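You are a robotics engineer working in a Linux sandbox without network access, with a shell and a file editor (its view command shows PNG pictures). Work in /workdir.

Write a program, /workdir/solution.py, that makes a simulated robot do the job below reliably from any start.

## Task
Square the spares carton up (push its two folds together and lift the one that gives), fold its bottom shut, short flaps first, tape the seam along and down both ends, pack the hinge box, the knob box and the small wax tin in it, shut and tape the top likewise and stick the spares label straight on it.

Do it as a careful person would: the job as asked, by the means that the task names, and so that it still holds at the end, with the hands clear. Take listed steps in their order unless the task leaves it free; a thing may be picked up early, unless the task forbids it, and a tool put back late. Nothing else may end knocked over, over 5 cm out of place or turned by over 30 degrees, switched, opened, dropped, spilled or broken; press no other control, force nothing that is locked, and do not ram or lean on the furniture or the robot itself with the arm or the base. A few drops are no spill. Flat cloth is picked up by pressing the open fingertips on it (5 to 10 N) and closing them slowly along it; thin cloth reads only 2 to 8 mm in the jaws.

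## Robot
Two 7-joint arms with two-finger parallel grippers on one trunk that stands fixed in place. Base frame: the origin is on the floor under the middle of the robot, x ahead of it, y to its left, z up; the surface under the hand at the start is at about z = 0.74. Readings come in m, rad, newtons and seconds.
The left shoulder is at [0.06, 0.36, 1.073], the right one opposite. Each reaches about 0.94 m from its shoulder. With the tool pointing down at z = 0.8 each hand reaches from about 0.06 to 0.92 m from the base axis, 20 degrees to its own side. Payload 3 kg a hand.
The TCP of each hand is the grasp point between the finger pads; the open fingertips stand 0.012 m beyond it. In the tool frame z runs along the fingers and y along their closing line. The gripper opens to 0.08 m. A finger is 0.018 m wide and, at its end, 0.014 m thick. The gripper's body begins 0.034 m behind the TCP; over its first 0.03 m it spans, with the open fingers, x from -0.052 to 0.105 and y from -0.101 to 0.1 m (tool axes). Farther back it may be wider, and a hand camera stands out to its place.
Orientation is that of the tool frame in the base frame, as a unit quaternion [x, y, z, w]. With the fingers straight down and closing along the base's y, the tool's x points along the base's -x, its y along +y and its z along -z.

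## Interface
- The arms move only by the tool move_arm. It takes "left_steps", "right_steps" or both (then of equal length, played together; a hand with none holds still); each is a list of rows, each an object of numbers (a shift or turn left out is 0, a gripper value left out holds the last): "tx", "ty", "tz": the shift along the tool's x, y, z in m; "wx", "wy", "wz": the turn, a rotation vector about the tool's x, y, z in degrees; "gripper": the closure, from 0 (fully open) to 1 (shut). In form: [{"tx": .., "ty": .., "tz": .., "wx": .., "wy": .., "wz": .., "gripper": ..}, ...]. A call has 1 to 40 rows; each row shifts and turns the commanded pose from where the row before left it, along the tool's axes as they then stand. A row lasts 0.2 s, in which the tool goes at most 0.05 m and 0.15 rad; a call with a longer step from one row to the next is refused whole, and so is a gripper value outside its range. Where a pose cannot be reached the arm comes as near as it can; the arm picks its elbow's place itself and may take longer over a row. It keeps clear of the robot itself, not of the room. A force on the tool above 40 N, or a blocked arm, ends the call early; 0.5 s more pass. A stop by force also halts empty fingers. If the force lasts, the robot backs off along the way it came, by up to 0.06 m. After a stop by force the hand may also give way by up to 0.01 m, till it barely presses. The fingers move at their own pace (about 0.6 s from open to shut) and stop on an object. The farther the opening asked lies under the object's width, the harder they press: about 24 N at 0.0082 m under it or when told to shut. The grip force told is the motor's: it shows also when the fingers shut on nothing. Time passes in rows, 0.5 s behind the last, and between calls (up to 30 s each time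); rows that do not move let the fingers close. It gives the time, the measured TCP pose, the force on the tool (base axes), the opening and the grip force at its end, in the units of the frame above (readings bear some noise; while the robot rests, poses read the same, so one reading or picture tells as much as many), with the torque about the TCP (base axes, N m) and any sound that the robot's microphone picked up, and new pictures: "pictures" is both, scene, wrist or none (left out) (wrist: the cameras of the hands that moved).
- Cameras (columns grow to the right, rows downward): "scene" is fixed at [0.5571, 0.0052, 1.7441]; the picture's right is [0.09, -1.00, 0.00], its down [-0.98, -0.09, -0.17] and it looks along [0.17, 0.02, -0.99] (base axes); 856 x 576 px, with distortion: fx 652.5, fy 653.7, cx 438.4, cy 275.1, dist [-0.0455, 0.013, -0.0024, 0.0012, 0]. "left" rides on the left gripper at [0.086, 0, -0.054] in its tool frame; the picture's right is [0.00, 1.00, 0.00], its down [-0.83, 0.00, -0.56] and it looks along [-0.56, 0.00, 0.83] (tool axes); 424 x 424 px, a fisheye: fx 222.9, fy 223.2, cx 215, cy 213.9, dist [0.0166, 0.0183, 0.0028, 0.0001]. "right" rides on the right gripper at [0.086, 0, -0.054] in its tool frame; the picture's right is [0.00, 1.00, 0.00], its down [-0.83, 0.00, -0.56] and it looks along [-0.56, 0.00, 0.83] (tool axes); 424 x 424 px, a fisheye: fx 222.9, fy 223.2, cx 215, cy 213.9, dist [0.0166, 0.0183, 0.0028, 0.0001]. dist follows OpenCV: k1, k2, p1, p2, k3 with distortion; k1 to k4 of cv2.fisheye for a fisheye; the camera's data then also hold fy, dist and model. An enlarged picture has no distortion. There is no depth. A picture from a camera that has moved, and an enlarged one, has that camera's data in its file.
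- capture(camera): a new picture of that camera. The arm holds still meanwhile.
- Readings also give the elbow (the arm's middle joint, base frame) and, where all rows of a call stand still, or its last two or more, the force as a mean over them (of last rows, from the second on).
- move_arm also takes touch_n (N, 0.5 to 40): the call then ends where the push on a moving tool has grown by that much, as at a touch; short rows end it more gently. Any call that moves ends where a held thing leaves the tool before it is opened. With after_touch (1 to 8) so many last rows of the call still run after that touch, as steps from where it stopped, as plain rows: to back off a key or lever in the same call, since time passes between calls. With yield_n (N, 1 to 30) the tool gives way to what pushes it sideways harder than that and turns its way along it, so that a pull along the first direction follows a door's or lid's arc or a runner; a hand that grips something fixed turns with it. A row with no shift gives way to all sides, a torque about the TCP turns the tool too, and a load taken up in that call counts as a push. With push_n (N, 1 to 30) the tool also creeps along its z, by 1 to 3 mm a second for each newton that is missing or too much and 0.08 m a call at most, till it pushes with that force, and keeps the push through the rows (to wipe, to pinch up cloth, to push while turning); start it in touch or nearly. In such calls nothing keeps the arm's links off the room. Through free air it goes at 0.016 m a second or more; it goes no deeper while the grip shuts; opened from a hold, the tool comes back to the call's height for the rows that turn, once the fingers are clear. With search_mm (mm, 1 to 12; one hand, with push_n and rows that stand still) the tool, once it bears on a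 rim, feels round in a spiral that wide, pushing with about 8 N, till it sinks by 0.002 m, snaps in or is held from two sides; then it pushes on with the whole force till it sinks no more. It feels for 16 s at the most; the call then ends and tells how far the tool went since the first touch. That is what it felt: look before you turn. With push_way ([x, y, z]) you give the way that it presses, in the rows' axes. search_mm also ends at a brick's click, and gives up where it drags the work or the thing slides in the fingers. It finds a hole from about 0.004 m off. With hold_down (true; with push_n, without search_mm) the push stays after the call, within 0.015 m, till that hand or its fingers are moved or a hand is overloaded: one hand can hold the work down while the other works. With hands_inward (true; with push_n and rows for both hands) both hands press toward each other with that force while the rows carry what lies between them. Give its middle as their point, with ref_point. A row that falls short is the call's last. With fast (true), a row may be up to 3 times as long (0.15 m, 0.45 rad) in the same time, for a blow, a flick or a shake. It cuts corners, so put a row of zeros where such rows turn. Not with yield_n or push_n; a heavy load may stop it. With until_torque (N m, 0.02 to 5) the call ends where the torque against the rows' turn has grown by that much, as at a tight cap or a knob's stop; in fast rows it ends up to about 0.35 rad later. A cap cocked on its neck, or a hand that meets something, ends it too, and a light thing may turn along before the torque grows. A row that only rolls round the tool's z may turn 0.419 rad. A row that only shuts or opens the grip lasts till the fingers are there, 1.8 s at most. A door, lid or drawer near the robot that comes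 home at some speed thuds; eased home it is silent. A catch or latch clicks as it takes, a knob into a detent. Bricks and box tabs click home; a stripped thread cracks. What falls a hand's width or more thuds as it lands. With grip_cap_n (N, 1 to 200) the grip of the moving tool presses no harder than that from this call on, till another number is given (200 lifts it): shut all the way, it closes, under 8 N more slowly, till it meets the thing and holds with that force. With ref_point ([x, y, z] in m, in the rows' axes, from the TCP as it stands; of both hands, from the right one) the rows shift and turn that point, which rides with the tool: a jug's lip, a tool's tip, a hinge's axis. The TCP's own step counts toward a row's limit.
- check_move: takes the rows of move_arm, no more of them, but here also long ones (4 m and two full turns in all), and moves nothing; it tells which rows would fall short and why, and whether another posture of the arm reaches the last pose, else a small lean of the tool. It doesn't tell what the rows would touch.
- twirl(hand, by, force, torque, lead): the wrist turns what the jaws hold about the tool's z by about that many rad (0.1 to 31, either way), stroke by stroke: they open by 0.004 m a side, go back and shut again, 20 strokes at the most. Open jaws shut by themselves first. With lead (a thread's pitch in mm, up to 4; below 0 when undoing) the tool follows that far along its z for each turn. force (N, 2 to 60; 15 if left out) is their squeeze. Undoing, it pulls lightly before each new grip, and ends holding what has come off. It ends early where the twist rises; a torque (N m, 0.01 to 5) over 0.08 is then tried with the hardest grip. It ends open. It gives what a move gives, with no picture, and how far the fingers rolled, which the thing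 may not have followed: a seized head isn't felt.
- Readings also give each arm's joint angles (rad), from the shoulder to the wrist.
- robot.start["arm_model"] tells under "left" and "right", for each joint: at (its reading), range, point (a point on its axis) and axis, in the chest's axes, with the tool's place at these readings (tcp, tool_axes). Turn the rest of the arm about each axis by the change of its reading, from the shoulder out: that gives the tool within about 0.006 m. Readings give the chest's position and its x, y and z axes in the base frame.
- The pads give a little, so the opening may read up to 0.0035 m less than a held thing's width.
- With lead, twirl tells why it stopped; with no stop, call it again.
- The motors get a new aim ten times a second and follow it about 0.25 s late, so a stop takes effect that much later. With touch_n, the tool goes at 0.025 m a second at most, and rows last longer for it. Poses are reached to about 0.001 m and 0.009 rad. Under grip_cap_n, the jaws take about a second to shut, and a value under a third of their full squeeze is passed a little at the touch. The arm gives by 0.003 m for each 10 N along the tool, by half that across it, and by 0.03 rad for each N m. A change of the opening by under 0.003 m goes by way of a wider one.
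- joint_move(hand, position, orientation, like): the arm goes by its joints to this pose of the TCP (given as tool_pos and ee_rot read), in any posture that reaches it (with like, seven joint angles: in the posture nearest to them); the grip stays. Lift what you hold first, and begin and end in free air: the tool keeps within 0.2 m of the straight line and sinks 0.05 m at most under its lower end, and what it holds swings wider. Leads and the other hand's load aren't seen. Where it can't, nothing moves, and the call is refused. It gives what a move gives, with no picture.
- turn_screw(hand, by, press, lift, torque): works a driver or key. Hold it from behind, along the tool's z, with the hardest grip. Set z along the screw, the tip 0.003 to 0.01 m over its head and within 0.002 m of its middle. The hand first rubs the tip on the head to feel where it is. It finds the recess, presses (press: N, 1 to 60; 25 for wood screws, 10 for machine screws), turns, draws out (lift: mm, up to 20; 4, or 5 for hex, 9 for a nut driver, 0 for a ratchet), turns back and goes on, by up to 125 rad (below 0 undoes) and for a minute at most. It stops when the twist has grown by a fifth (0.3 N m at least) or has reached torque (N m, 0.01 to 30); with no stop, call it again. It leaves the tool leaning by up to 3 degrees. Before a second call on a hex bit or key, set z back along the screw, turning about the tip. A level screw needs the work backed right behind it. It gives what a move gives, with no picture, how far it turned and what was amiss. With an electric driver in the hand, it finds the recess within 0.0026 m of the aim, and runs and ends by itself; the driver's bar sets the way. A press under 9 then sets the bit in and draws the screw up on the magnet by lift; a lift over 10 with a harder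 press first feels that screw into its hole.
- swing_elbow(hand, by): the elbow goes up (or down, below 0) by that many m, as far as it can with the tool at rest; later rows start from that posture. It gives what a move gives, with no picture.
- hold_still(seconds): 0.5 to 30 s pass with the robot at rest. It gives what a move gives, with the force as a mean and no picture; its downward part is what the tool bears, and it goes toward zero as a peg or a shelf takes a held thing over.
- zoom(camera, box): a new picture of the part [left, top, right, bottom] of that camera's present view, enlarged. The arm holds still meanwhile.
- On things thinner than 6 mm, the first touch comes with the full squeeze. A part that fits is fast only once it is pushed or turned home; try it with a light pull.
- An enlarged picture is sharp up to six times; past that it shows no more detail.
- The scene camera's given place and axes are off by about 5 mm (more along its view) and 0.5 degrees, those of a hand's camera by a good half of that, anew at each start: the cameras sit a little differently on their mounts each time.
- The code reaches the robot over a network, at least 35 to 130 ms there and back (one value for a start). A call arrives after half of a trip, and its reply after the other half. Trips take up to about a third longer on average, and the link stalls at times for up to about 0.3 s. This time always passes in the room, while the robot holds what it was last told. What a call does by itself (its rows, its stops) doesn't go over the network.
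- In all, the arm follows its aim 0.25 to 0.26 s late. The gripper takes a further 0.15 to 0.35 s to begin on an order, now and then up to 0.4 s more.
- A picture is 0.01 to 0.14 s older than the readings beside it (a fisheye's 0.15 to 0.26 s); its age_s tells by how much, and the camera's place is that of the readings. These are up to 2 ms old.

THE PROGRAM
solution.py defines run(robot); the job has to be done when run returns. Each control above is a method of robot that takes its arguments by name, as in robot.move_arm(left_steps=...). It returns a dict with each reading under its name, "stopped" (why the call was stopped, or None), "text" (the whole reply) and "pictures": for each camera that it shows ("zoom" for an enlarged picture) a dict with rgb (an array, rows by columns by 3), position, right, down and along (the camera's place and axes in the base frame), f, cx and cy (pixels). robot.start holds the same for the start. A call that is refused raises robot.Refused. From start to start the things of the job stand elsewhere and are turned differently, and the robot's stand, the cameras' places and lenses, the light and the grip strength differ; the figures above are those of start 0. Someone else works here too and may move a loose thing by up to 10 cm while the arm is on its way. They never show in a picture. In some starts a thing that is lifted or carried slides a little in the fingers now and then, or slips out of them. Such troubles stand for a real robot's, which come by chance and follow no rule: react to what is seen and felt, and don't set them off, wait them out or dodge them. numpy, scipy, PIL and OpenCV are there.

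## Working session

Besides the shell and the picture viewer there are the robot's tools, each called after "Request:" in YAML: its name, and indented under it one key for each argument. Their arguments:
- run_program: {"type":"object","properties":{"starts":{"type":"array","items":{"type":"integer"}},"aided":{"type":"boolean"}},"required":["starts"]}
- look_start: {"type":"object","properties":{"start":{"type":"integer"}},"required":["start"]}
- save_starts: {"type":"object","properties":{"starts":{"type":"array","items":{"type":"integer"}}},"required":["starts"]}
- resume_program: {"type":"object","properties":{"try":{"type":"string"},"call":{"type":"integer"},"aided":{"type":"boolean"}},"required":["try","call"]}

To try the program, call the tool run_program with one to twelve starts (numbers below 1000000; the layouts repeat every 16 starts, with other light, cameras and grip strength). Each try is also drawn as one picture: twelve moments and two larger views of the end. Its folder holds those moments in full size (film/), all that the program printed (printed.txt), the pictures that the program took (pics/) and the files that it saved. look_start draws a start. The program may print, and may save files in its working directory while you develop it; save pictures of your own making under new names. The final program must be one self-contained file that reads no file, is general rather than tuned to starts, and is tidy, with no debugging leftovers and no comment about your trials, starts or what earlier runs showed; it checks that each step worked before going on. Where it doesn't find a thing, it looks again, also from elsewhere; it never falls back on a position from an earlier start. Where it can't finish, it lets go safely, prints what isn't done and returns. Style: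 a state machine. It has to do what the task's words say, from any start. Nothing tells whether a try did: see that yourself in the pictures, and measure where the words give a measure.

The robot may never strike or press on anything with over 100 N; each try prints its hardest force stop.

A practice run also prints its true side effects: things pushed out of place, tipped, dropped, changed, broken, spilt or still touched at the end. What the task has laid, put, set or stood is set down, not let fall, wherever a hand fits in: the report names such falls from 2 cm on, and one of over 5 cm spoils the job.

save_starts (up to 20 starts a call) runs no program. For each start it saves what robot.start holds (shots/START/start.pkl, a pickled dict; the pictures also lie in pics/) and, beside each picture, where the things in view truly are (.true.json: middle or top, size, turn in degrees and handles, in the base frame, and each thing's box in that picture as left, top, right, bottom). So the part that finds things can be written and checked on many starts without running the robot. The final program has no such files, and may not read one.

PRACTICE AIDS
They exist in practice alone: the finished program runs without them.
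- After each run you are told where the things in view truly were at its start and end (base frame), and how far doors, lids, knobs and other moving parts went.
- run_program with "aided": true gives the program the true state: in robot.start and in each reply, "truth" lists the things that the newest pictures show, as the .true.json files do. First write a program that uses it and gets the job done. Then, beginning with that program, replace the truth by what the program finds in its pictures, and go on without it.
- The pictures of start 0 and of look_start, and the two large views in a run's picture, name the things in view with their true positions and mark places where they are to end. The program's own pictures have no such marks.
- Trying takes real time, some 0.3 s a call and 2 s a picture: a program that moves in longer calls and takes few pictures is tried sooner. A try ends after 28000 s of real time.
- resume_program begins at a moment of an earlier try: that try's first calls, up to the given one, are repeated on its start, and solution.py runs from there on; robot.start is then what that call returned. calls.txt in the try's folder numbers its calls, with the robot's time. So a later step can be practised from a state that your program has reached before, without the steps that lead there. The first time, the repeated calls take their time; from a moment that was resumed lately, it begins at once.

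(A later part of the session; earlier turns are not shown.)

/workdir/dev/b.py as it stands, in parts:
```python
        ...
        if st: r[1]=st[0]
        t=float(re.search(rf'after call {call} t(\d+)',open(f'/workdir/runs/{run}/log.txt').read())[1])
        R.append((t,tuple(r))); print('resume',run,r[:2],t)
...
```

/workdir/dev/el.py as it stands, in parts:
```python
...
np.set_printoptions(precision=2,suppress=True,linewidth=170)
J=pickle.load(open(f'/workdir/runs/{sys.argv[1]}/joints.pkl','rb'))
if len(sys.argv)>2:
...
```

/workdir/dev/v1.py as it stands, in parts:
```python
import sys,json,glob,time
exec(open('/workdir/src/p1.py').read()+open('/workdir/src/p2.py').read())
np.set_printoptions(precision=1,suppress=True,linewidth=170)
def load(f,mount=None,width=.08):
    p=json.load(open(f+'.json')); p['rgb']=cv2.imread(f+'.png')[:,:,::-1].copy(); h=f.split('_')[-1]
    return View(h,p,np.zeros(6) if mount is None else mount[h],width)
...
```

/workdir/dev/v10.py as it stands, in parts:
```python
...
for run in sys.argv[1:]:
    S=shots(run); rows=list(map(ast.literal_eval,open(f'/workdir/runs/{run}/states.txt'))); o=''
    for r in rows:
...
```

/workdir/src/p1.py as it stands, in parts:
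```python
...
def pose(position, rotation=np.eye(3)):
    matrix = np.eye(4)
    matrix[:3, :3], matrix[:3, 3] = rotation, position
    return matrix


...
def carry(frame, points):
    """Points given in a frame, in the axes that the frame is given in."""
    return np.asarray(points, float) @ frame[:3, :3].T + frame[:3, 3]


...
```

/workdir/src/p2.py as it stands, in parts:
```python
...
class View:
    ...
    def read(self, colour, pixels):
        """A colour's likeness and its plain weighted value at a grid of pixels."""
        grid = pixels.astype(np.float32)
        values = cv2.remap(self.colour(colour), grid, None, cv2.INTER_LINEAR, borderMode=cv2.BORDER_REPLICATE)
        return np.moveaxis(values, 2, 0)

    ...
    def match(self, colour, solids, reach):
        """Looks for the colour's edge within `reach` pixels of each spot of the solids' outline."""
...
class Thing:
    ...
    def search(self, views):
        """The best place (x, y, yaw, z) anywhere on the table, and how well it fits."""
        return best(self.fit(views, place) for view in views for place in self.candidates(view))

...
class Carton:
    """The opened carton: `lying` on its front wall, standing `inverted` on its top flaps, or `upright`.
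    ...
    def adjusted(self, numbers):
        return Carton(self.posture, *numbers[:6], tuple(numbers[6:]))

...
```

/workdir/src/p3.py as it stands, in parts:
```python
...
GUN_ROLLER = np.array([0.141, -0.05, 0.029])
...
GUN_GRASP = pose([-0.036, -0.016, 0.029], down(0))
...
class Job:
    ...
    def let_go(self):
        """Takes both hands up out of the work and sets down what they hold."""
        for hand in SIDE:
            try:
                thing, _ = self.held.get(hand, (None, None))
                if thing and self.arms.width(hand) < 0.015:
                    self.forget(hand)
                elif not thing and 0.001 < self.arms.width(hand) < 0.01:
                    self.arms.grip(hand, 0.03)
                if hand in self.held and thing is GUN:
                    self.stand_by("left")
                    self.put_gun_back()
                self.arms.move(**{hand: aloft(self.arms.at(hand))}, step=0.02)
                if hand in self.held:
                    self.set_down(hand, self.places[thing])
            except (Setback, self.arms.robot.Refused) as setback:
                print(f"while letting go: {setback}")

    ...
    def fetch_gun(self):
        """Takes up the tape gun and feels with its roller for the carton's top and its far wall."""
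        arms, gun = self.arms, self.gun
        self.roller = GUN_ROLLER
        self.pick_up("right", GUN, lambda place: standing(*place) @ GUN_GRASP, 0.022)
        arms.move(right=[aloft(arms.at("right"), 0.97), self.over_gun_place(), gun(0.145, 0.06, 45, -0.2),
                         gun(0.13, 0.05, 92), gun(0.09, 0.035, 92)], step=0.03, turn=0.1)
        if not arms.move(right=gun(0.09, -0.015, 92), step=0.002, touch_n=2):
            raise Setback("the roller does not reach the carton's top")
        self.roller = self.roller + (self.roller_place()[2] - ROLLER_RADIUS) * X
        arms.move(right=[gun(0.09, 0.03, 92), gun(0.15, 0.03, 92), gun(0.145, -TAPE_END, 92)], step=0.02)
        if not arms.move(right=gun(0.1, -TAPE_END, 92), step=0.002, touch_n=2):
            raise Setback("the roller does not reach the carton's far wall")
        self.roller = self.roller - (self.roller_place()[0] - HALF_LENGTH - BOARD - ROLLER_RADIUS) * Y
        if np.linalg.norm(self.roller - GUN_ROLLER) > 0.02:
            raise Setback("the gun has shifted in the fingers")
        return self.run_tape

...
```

```bash
cd /workdir; cat > dev/tp.py <<'EOF'
# tp.py RUN [k..] : compact taping passes (roller position from the right hand's pose)
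import sys,re,pickle,ast
exec(open('/workdir/src/p1.py').read()+open('/workdir/src/p2.py').read()+open('/workdir/src/p3.py').read())
run=sys.argv[1]; d=f'/workdir/runs/{run}'; J={n:r for n,t,r in pickle.load(open(d+'/joints.pkl','rb'))}
rows=list(map(ast.literal_eval,open(d+'/states.txt'))); L={int(m[1]):l for l in open(d+'/log.txt') if (m:=re.match(r'  (\d+) t',l))}; k=0
for i,r in enumerate(rows):
    if r[1]!='run_tape': continue
    k+=1
    if sys.argv[2:] and str(k) not in sys.argv[2:]: continue
    D=dict((a[1],b) for a,b in r[2][1]); c=D['carton']; c=Carton(c[1],0,0,0).adjusted(c[2]); ro=np.array(D['roller'][1])
    o=f'#{k} @{r[0]} {c.posture[:3]} x{c.x:.3f} roller{np.round((ro-GUN_ROLLER)*1000,1)[:2]}:'
    for n in range(r[0]-2,rows[i+1][0] if i+1<len(rows) else max(L)):
        l=L[n]
        if 'set_down' in l and n>r[0]: break
        h=re.search(r'HEARD ([a-z, ]*)',l); h=h[1].replace('rip','r').replace('snap','S').replace(', ','').strip() if h else ''
        if ' R[' in l:
            j=J[n]; H=pose(j['right_tool_pos'],Rotation.from_quat(j['right_ee_rot']).as_matrix()); p=(carry(np.linalg.inv(c.frame)@H@np.linalg.inv(GUN_GRASP),ro)-c.top*Z)*1000
            f=re.search(r' R\[.*?\] f\[(.*?)\] w([\d.]+)',l); F=[float(x) for x in f[1].split()]
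            o+=f' ({p[0]:.0f},{p[2]:.0f})F{F[0]:.0f},{F[2]:.0f}w{f[2][1:]}{h}'
        elif h: o+=' L:'+h
    print(o)
EOF
for r in 226 228 231 234; do echo $r; python3 dev/tp.py 042_start$r; done
```

```text
226
#1 @120 inv x0.637 roller[-0.1 -0.5]: (89,12)F-1,-0w1.9r (145,-56)F0,-4w1.9S (126,-57)F1,-4w1.9 (120,-42)F2,-5w2.1r (119,-4)F4,-4w2.1r (56,13)F0,4w1.7rrr (-102,4)F0,1w2.7rrrrr (-122,-22)F-4,-3w2.4r (-122,-54)F-4,-4w2.4r (-122,-54)F-2,-4w2.4 (-122,-53)F-4,-4w2.3S (-162,-53)F-0,-4w2.2 (-159,60)F-0,-4w2.1 (-40,70)F-1,-4w1.8 (136,105)F-0,-4w1.8
#2 @265 upr x0.641 roller[-0.5 -0. ]: (88,12)F-0,-1w1.9r (145,-53)F0,-4w1.9S (126,-91)F-0,-3w1.9r (122,-46)F5,-6w2.3rSr (121,-5)F4,-4w2.3rr (68,7)F6,-1w7.7r (-99,1)F-0,1w3.8rrrrr (-115,-19)F-2,4w6.3rr (-115,-51)F-1,5w0.6r (-155,-52)F0,3w0.8r (-163,58)F0,-4w1.9r (-37,74)F-1,-4w1.9S (131,185)F0,-3w1.8
#3 @312 upr x0.574 roller[2.7 0.1]: (89,12)F1,-1w2.0r (146,-55)F-0,-4w2.0S (125,-57)F2,-4w2.0 (116,-42)F1,-4w2.0r (116,-4)F-1,-4w2.0 (59,12)F0,6w2.0Srr (-100,4)F1,1w2.9rrrrr (-123,-28)F-4,-4w3.2r (-123,-62)F-5,-4w3.2rSr (-121,-58)F0,-4w3.2 (-124,-56)F-9,-1w3.3S (-156,-55)F-1,-4w2.4 (-160,61)F0,-4w1.8 (-42,70)F1,-4w1.8 (201,185)F0,-5w1.8
#4 @360 upr x0.564 roller[2.7 0.1]: (89,12)F-1,-4w1.5r (146,-55)F1,-4w1.5S (125,-56)F2,-4w2.3 (117,-42)F1,-4w2.3r (116,-3)F1,-4w2.3 (59,12)F1,7w1.8Srrr (-100,2)F0,0w3.1rrrrr (-123,-25)F-5,-4w3.1r (-123,-58)F-4,-4w3.1rSr (-121,-56)F-3,-5w3.0r (-122,-56)F-7,-1w3.1S (-159,-55)F0,-4w2.5 (-158,60)F-1,-3w1.9 (-42,69)F-1,-4w1.9 (210,185)F-1,-4w1.9
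#5 @409 upr x0.557 roller[2.6 0.5]: (90,12)F-1,-4w2.0 (145,-56)F0,-4w2.0 (125,-57)F1,-5w2.0 (118,-41)F1,-5w2.0r (117,-4)F0,-4w2.0 (59,12)F1,5w2.1Srrr (-100,3)F1,-1w2.9rrrrr (-115,-15)F0,4w5.3r (-112,-44)F-1,7w9.8r (-159,-57)F0,-4w5.0S (-159,64)F-0,-4w2.1 (-43,67)F-1,-4w2.1 (215,187)F0,-4w1.9
228
#1 @126 inv x0.641 roller[ 0.5 -0.2]: (89,12)F1,-1w1.8r (145,-57)F0,-4w1.8S (126,-56)F1,-4w1.8 (120,-42)F3,-4w1.8r (120,-2)F3,-3w1.8rr (57,13)F1,4w1.8rrr (-99,7)F1,2w2.3rrrr (-126,-25)F-9,-4w2.3r (-126,-59)F-9,-3w2.3 (-125,-56)F-5,-4w2.3 (-127,-56)F-6,-3w2.3S (-160,-53)F0,-4w2.0 (-160,62)F-1,-4w1.7 (-40,69)F0,-4w1.7 (134,106)F0,-3w1.7
#2 @174 inv x0.637 roller[2.  3.1]: (92,12)F0,-2w1.9r (149,-56)F0,-3w1.9S (125,-57)F1,-4w1.9 (116,-41)F0,-4w1.9 (118,-4)F0,-4w1.9 (60,7)F2,-3w1.9r (-98,2)F-0,2w3.3rrrr (-113,-13)F-1,6w5.0rr (-111,-44)F-2,9w9.3 (-151,-45)F1,7w9.5 (-162,57)F1,-4w2.1Sthud (-40,73)F0,-4w2.1 (122,106)F0,-5w2.1
231
#1 @113 inv x0.637 roller[-0.1  2.1]: (93,12)F0,-3w1.9r (145,-57)F-0,-4w1.9S (125,-57)F2,-5w1.9 (120,-41)F4,-4w2.0r (119,-4)F4,-4w2.0r (58,13)F1,6w1.8rrr (-101,4)F-1,-1w3.1rrrrr (-124,-25)F-6,-4w2.7rr (-124,-58)F-5,-3w2.9r (-122,-54)F-1,-5w2.9 (-122,-55)F-10,1w2.8S (-157,-56)F0,-3w2.5 (-161,60)F0,-4w2.0 (-38,70)F1,-4w2.0 (151,107)F-0,-4w1.7
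#2 @256 upr x0.642 roller[-2.   0.9]: (91,12)F0,-1w2.1r (147,-57)F1,-4w2.1S (125,-58)F1,-4w2.1 (121,-41)F4,-6w2.3rSr (120,-4)F4,-4w2.3r (65,10)F6,0w7.8r (-102,4)F1,-1w3.2rrr (-117,-14)F0,3w5.3rr (-116,-46)F-2,5w0.3 (-156,-46)F1,3w9.9r (-165,62)F1,-4w2.0r (-36,73)F-0,-5w2.0S (134,186)F0,-4w2.0
#3 @303 upr x0.599 roller[-0.3  1.1]: (88,12)F0,-1w1.9 (148,-58)F-1,-5w1.9 (125,-57)F2,-5w1.9 (116,-43)F1,-5w1.9r (115,-2)F-1,-4w1.9 (63,12)F2,8w1.9Srrr (-99,2)F0,-1w3.0rrrrr (-114,-17)F-1,5w5.5r (-111,-46)F-1,8w9.8r (-158,-58)F-1,-4w4.6S (-161,60)F-0,-4w2.1 (-37,72)F0,-5w2.1 (177,186)F0,-4w1.6
#4 @349 upr x0.588 roller[0.4 0.9]: (91,12)F1,-2w2.0r (145,-57)F0,-5w2.0S (125,-57)F2,-4w2.0 (115,-41)F0,-4w2.2rSr (116,-5)F-0,-4w1.9 (61,12)F1,5w1.9Srrr (-100,3)F0,1w3.3rrrrr (-124,-16)F-22,12w4.1r (-121,-42)F-23,17w7.9 (-159,-54)F0,-4w4.1S (-158,59)F0,-4w2.0 (-42,69)F0,-4w2.0 (186,188)F0,-4w1.8
#5 @396 upr x0.602 roller[-2.1  0.9]: (89,12)F1,-1w1.8r (146,-55)F0,-4w1.8S (125,-58)F1,-4w1.8 (117,-42)F1,-4w1.8r (116,-4)F1,-4w1.8 (59,12)F-0,3w1.8Srr (-101,5)F0,-1w3.0rrrrr (-124,-27)F-5,-4w3.2rr (-124,-61)F-4,-4w3.2rSr (-122,-57)F-1,-4w3.4 (-121,-54)F-9,2w3.9S (-154,-54)F0,-4w3.9 (-159,59)F1,-4w2.1 (-42,70)F0,-4w2.1 (126,186)F0,-5w1.8
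234
#1 @110 inv x0.641 roller[-1.2  1.9]: (91,12)F0,-1w1.7r (147,-56)F-1,-5w1.7S (125,-57)F0,-4w1.7 (120,-41)F3,-3w1.7r (119,-4)F4,-5w1.7r (60,9)F1,-4w1.7r (-99,3)F0,0w2.9rrrr (-116,-14)F-2,7w5.1rrr (-113,-43)F-2,10w9.1 (-153,-44)F1,9w9.2r (-162,59)F0,-3w1.9 (-42,69)F-1,-3w1.9S (134,108)F-0,-4w1.9
#2 @156 inv x0.580 roller[-1.   1.7]: (90,12)F-0,-1w1.9 (149,-56)F1,-6w1.9 (125,-57)F-0,-4w1.9 (115,-42)F0,-4w1.9 (116,-3)F-1,-4w1.9 (61,6)F-0,-4w1.9r (-99,3)F0,1w3.2rrr (-114,-15)F-0,6w5.0rrr (-113,-45)F-1,9w9.1 (-152,-45)F2,8w9.2r (-163,59)F0,-4w2.2rSthudthud (-37,72)F-0,-4w2.2 (167,107)F0,-3w2.2
```

```bash
cd /workdir; ls; ls src dev; wc -l src/*
```

```text
dev
pics
runs
shots
solution.py
src
start0
tab.py
dev:
b.py
c1.py
chk.py
col.py
dry.py
e1.py
e10.py
e11.py
e12.py
e13.py
e14.py
e2.py
e3.py
e4.py
e5.py
e6.py
e7.py
e8.py
e9.py
el.py
harness.py
k1.py
k2.py
k3.py
k4.py
k5.py
k6.py
kin.py
lay.py
lg.py
lib.py
m1.py
mk.sh
mont.py
mt.py
pl.py
pp.sh
rect.py
src_ctx7
st1.py
st2.py
st3.py
st4.py
st5.py
st6.py
st7.py
sv.py
tp.py
v1.py
v10.py
v2.py
v3.py
v4.py
v5.py
v6.py
v7.py
v8.py
v9.py
x1.py
x2.py

src:
p1.py
p2.py
p3.py
  257 src/p1.py
  315 src/p2.py
  863 src/p3.py
 1435 total
```

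```bash
cd /workdir; cat src/p1.py
```

```text
"""Erects, tapes, packs, shuts and labels the spares carton.

The file has four parts: poses, the arms, sight (outlines of simple solids are fitted to the pictures of
the two hand cameras) and the job itself, a state machine. Lengths are in metres and angles in degrees.
"""
from collections import Counter
from contextlib import suppress
from dataclasses import dataclass, replace
from functools import partial
from itertools import product

import cv2
import numpy as np
from scipy.spatial.transform import Rotation

X, Y, Z = np.eye(3)
SIDE = {"left": 1, "right": -1}
TABLE = 0.74

# The hand, in its tool frame.
OPEN = 0.08
FINGERTIP = 0.012
FINGER_HALF_WIDTH = 0.009
FINGER_THICKNESS = 0.014
CAMERA = np.array([0.086, 0.0, -0.054])


class Setback(Exception):
    """A step did not turn out as it should."""


# ---------------------------------------------------------------------------------------------- poses

def sin(degrees):
    return np.sin(np.radians(degrees))


def cos(degrees):
    return np.cos(np.radians(degrees))


def wrap(degrees, period=360):
    return (degrees + period / 2) % period - period / 2


def unit(vector):
    return np.asarray(vector, float) / np.linalg.norm(vector)


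def heading(vector):
    return np.degrees(np.arctan2(vector[1], vector[0]))


def rot(axis, degrees):
    return Rotation.from_rotvec(unit(axis) * np.radians(degrees)).as_matrix()


def pose(position, rotation=np.eye(3)):
    matrix = np.eye(4)
    matrix[:3, :3], matrix[:3, 3] = rotation, position
    return matrix


def standing(x, y, yaw, z=TABLE):
    """The frame of a thing that stands level."""
    return pose([x, y, z], rot(Z, yaw))


def axes(z, x):
    """The rotation with this z axis whose x axis lies as near as it can to the one given."""
    y = unit(np.cross(z, x))
    return np.column_stack([np.cross(y, unit(z)), y, unit(z)])


def down(yaw):
    """Fingers straight down; at yaw 0 the hand's camera is on the robot's side."""
    return rot(Z, yaw) @ axes(-Z, -X)


def carry(frame, points):
    """Points given in a frame, in the axes that the frame is given in."""
    return np.asarray(points, float) @ frame[:3, :3].T + frame[:3, 3]


def shifted(frame, by):
    return pose(frame[:3, 3] + by, frame[:3, :3])


def raised(frame, by):
    return shifted(frame, by * Z)


def backed(frame, by):
    """A hand pose drawn back along the fingers."""
    return shifted(frame, -by * frame[:3, 2])


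def touching(point, rotation, across=0.0, along=0.0):
    """The hand pose that puts a spot on the fingers' ends (its tool x and y) at a point."""
    return pose(np.asarray(point) - rotation @ [across, along, FINGERTIP], rotation)


def between(start, end):
    """Shift and rotation vector (rad) from one pose to another, in the first one's axes."""
    step = np.linalg.inv(start) @ end
    return step[:3, 3], Rotation.from_matrix(step[:3, :3]).as_rotvec()


def blend(start, end, share):
    shift, turn = between(start, end)
    return start @ pose(share * shift, Rotation.from_rotvec(share * turn).as_matrix())


# ----------------------------------------------------------------------------------------------- arms

class Arms:
    """Moves the hands through poses given in the base frame and keeps the newest readings."""

    def __init__(self, robot):
        self.robot = robot
        self.reply = robot.start
        self.aim = {hand: self.at(hand) for hand in SIDE}
        self.load = {hand: 0.0 for hand in SIDE}
        self.sounds = ""

    def at(self, hand):
        return pose(self.reply[f"{hand}_tool_pos"], Rotation.from_quat(self.reply[f"{hand}_ee_rot"]).as_matrix())

    def force(self, hand):
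        """What pushes on the hand, apart from the weight of its load."""
        return np.array(self.reply[f"{hand}_ft_force"]) + self.load[hand] * Z

    def width(self, hand):
        return self.reply[f"{hand}_grip_width"]

    def shoulder(self, hand):
        return np.array(self.reply["chest position"]) + [0.06, 0.36 * SIDE[hand], 0]

    def wrist(self, hand, target):
        """Where the wrist is for a hand pose, from the shoulder."""
        return backed(target, 0.21)[:3, 3] - self.shoulder(hand)

    def twist(self, hand, target):
        """How far the last joint is turned for a pose with the fingers roughly down, outward being positive."""
        return wrap(SIDE[hand] * (heading(-target[:3, 0]) - heading(self.wrist(hand, target))) + 45) - 45

    def reaches(self, hand, target, spare=0.0):
        """Whether the arm is long enough for a pose and its last joint turns far enough."""
        wrist = self.wrist(hand, target)
        axial = wrist @ target[:3, 2]
        radial = np.linalg.norm(wrist - axial * target[:3, 2])
        return np.hypot(axial, radial - 0.088) < 0.705 - spare and -200 < self.twist(hand, target) < 105

    def wound(self, hand, way):
        """A way from the hand's aim, with half-way poses where the short way round would pass the wrist's stop."""
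        poses = []
        for start, end in zip([self.aim[hand], *way], way):
            first, last = (heading(self.wrist(hand, at)) + SIDE[hand] * self.twist(hand, at) for at in (start, end))
            if abs(last - first) > 150 and max(start[2, 2], end[2, 2]) < -0.45:
                poses.append(pose(blend(start, end, 0.4)[:3, 3], down((first + last) / 2)))
            poses.append(end)
        return poses

    def move(self, left=None, right=None, step=0.04, turn=0.13, width=None, **options):
        """Takes one hand or both through poses, by at most `step` m and `turn` rad a row.

        Returns whether a touch (option touch_n) ended the move. Any other stop is a setback.
        """
        ways = {hand: way for hand, way in (("left", left), ("right", right)) if way is not None}
        widths = width if isinstance(width, dict) else {hand: width for hand in ways}
        for hand, way in ways.items():
            if np.linalg.norm(self.force(hand)) < 1.6:
                self.aim[hand] = self.at(hand)
            ways[hand] = self.wound(hand, [way] if isinstance(way, np.ndarray) else list(way))
        rows = self.rows(ways, step, turn)
        for first in range(0, len(rows), 40):
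            steps = {f"{hand}_steps": [] for hand in ways}
            for row, hand in product(rows[first:first + 40], ways):
                shift, spin = between(self.aim[hand], row[hand])
                values = map(float, [*shift, *np.degrees(spin)])
                steps[f"{hand}_steps"].append(dict(zip(("tx", "ty", "tz", "wx", "wy", "wz"), values)))
                self.aim[hand] = row[hand]
            for hand in ways:
                if widths.get(hand) is not None:
                    steps[f"{hand}_steps"][0]["gripper"] = self.closure(widths[hand])
            if self.play(steps, options):
                return True
            self.check_arrival(ways)
        return False

    def rows(self, ways, step, turn):
        """Cuts the hands' ways into rows that keep in time with each other and begin and end gently."""
        legs = max(map(len, ways.values()))
        ways = {hand: [self.aim[hand]] + way + way[-1:] * (legs - len(way)) for hand, way in ways.items()}
        lengths = [max(np.linalg.norm(part) / most + 1e-6 for way in ways.values()
                       for part, most in zip(between(way[leg], way[leg + 1]), (step, turn))) for leg in range(legs)]
        total = sum(lengths)
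        pace = [0.6] + [1.0] * int(np.ceil(max(total - 1.3, 0))) + [0.5, 0.2] if total > 0.3 else [1.0]
        progress = np.interp(np.cumsum(pace) / sum(pace) * total, np.cumsum([0] + lengths), range(legs + 1))
        return [{hand: blend(way[leg], way[leg + 1], reached - leg) for hand, way in ways.items()}
                for reached in progress for leg in [min(int(reached), legs - 1)]]

    def play(self, steps, options):
        self.reply = self.robot.move_arm(**steps, **options)
        self.sounds += str(self.reply.get("heard") or "")
        stopped = self.reply["stopped"]
        if stopped:
            self.aim = {hand: self.at(hand) for hand in SIDE}
            if "touch_n" not in options or "as much as" not in stopped:
                raise Setback(f"the arm {stopped}")
        return bool(stopped)

    def check_arrival(self, hands):
        for hand in hands:
            shift, turn = map(np.linalg.norm, between(self.at(hand), self.aim[hand]))
            shift -= 0.0008 * np.linalg.norm(self.force(hand))
            if shift > 0.006 or turn > 0.07:
                self.aim[hand] = self.at(hand)
            if shift > 0.025 or turn > 0.25:
                raise Setback(f"the {hand} hand fell short of its aim")

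    @staticmethod
    def closure(width):
        return float(np.clip(1 - width / OPEN, 0, 1))

    def grip(self, hand, width, **options):
        """Sends the fingers to an opening and returns the one that they reach."""
        self.play({f"{hand}_steps": [{"gripper": self.closure(width)}]}, options)
        return self.width(hand)

    def rest(self, *hands, **options):
        """Holds still for a steady reading."""
        self.play({f"{hand}_steps": [{}, {}] for hand in hands}, options)

    def lift_elbow(self, hand):
        """Over many moves the elbow creeps out toward the side wall; in free air, this brings it back on top."""
        joints = list(self.reply[f"{hand}_joint angles"])
        if abs(joints[2]) > 0.25:
            joints[0], joints[2] = joints[0] + joints[2] * np.cos(joints[1]), 0.0
            self.reply = self.robot.joint_move(hand=hand, position=list(self.reply[f"{hand}_tool_pos"]),
                                               orientation=list(self.reply[f"{hand}_ee_rot"]), like=joints)
            self.aim[hand] = self.at(hand)

    def press(self, hand, target, newtons):
        """Goes to a pose a little under a surface and trims the depth to bear down with this force."""
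        self.move(**{hand: target}, step=0.008)
        self.rest(hand)
        excess = self.force(hand)[2] - newtons
        self.move(**{hand: raised(self.aim[hand], np.clip(excess * 0.00045, -0.006, 0.006))}, step=0.008)


def gaze(target, yaw, tilt, distance):
    """The hand pose whose camera has `target` in the middle of what the fingers leave free."""
    rotation = rot(Z, yaw) @ rot(Y, -tilt) @ down(0)
    return pose(np.asarray(target) - rotation @ (CAMERA + distance * np.array([-sin(14), 0, cos(14)])), rotation)
```

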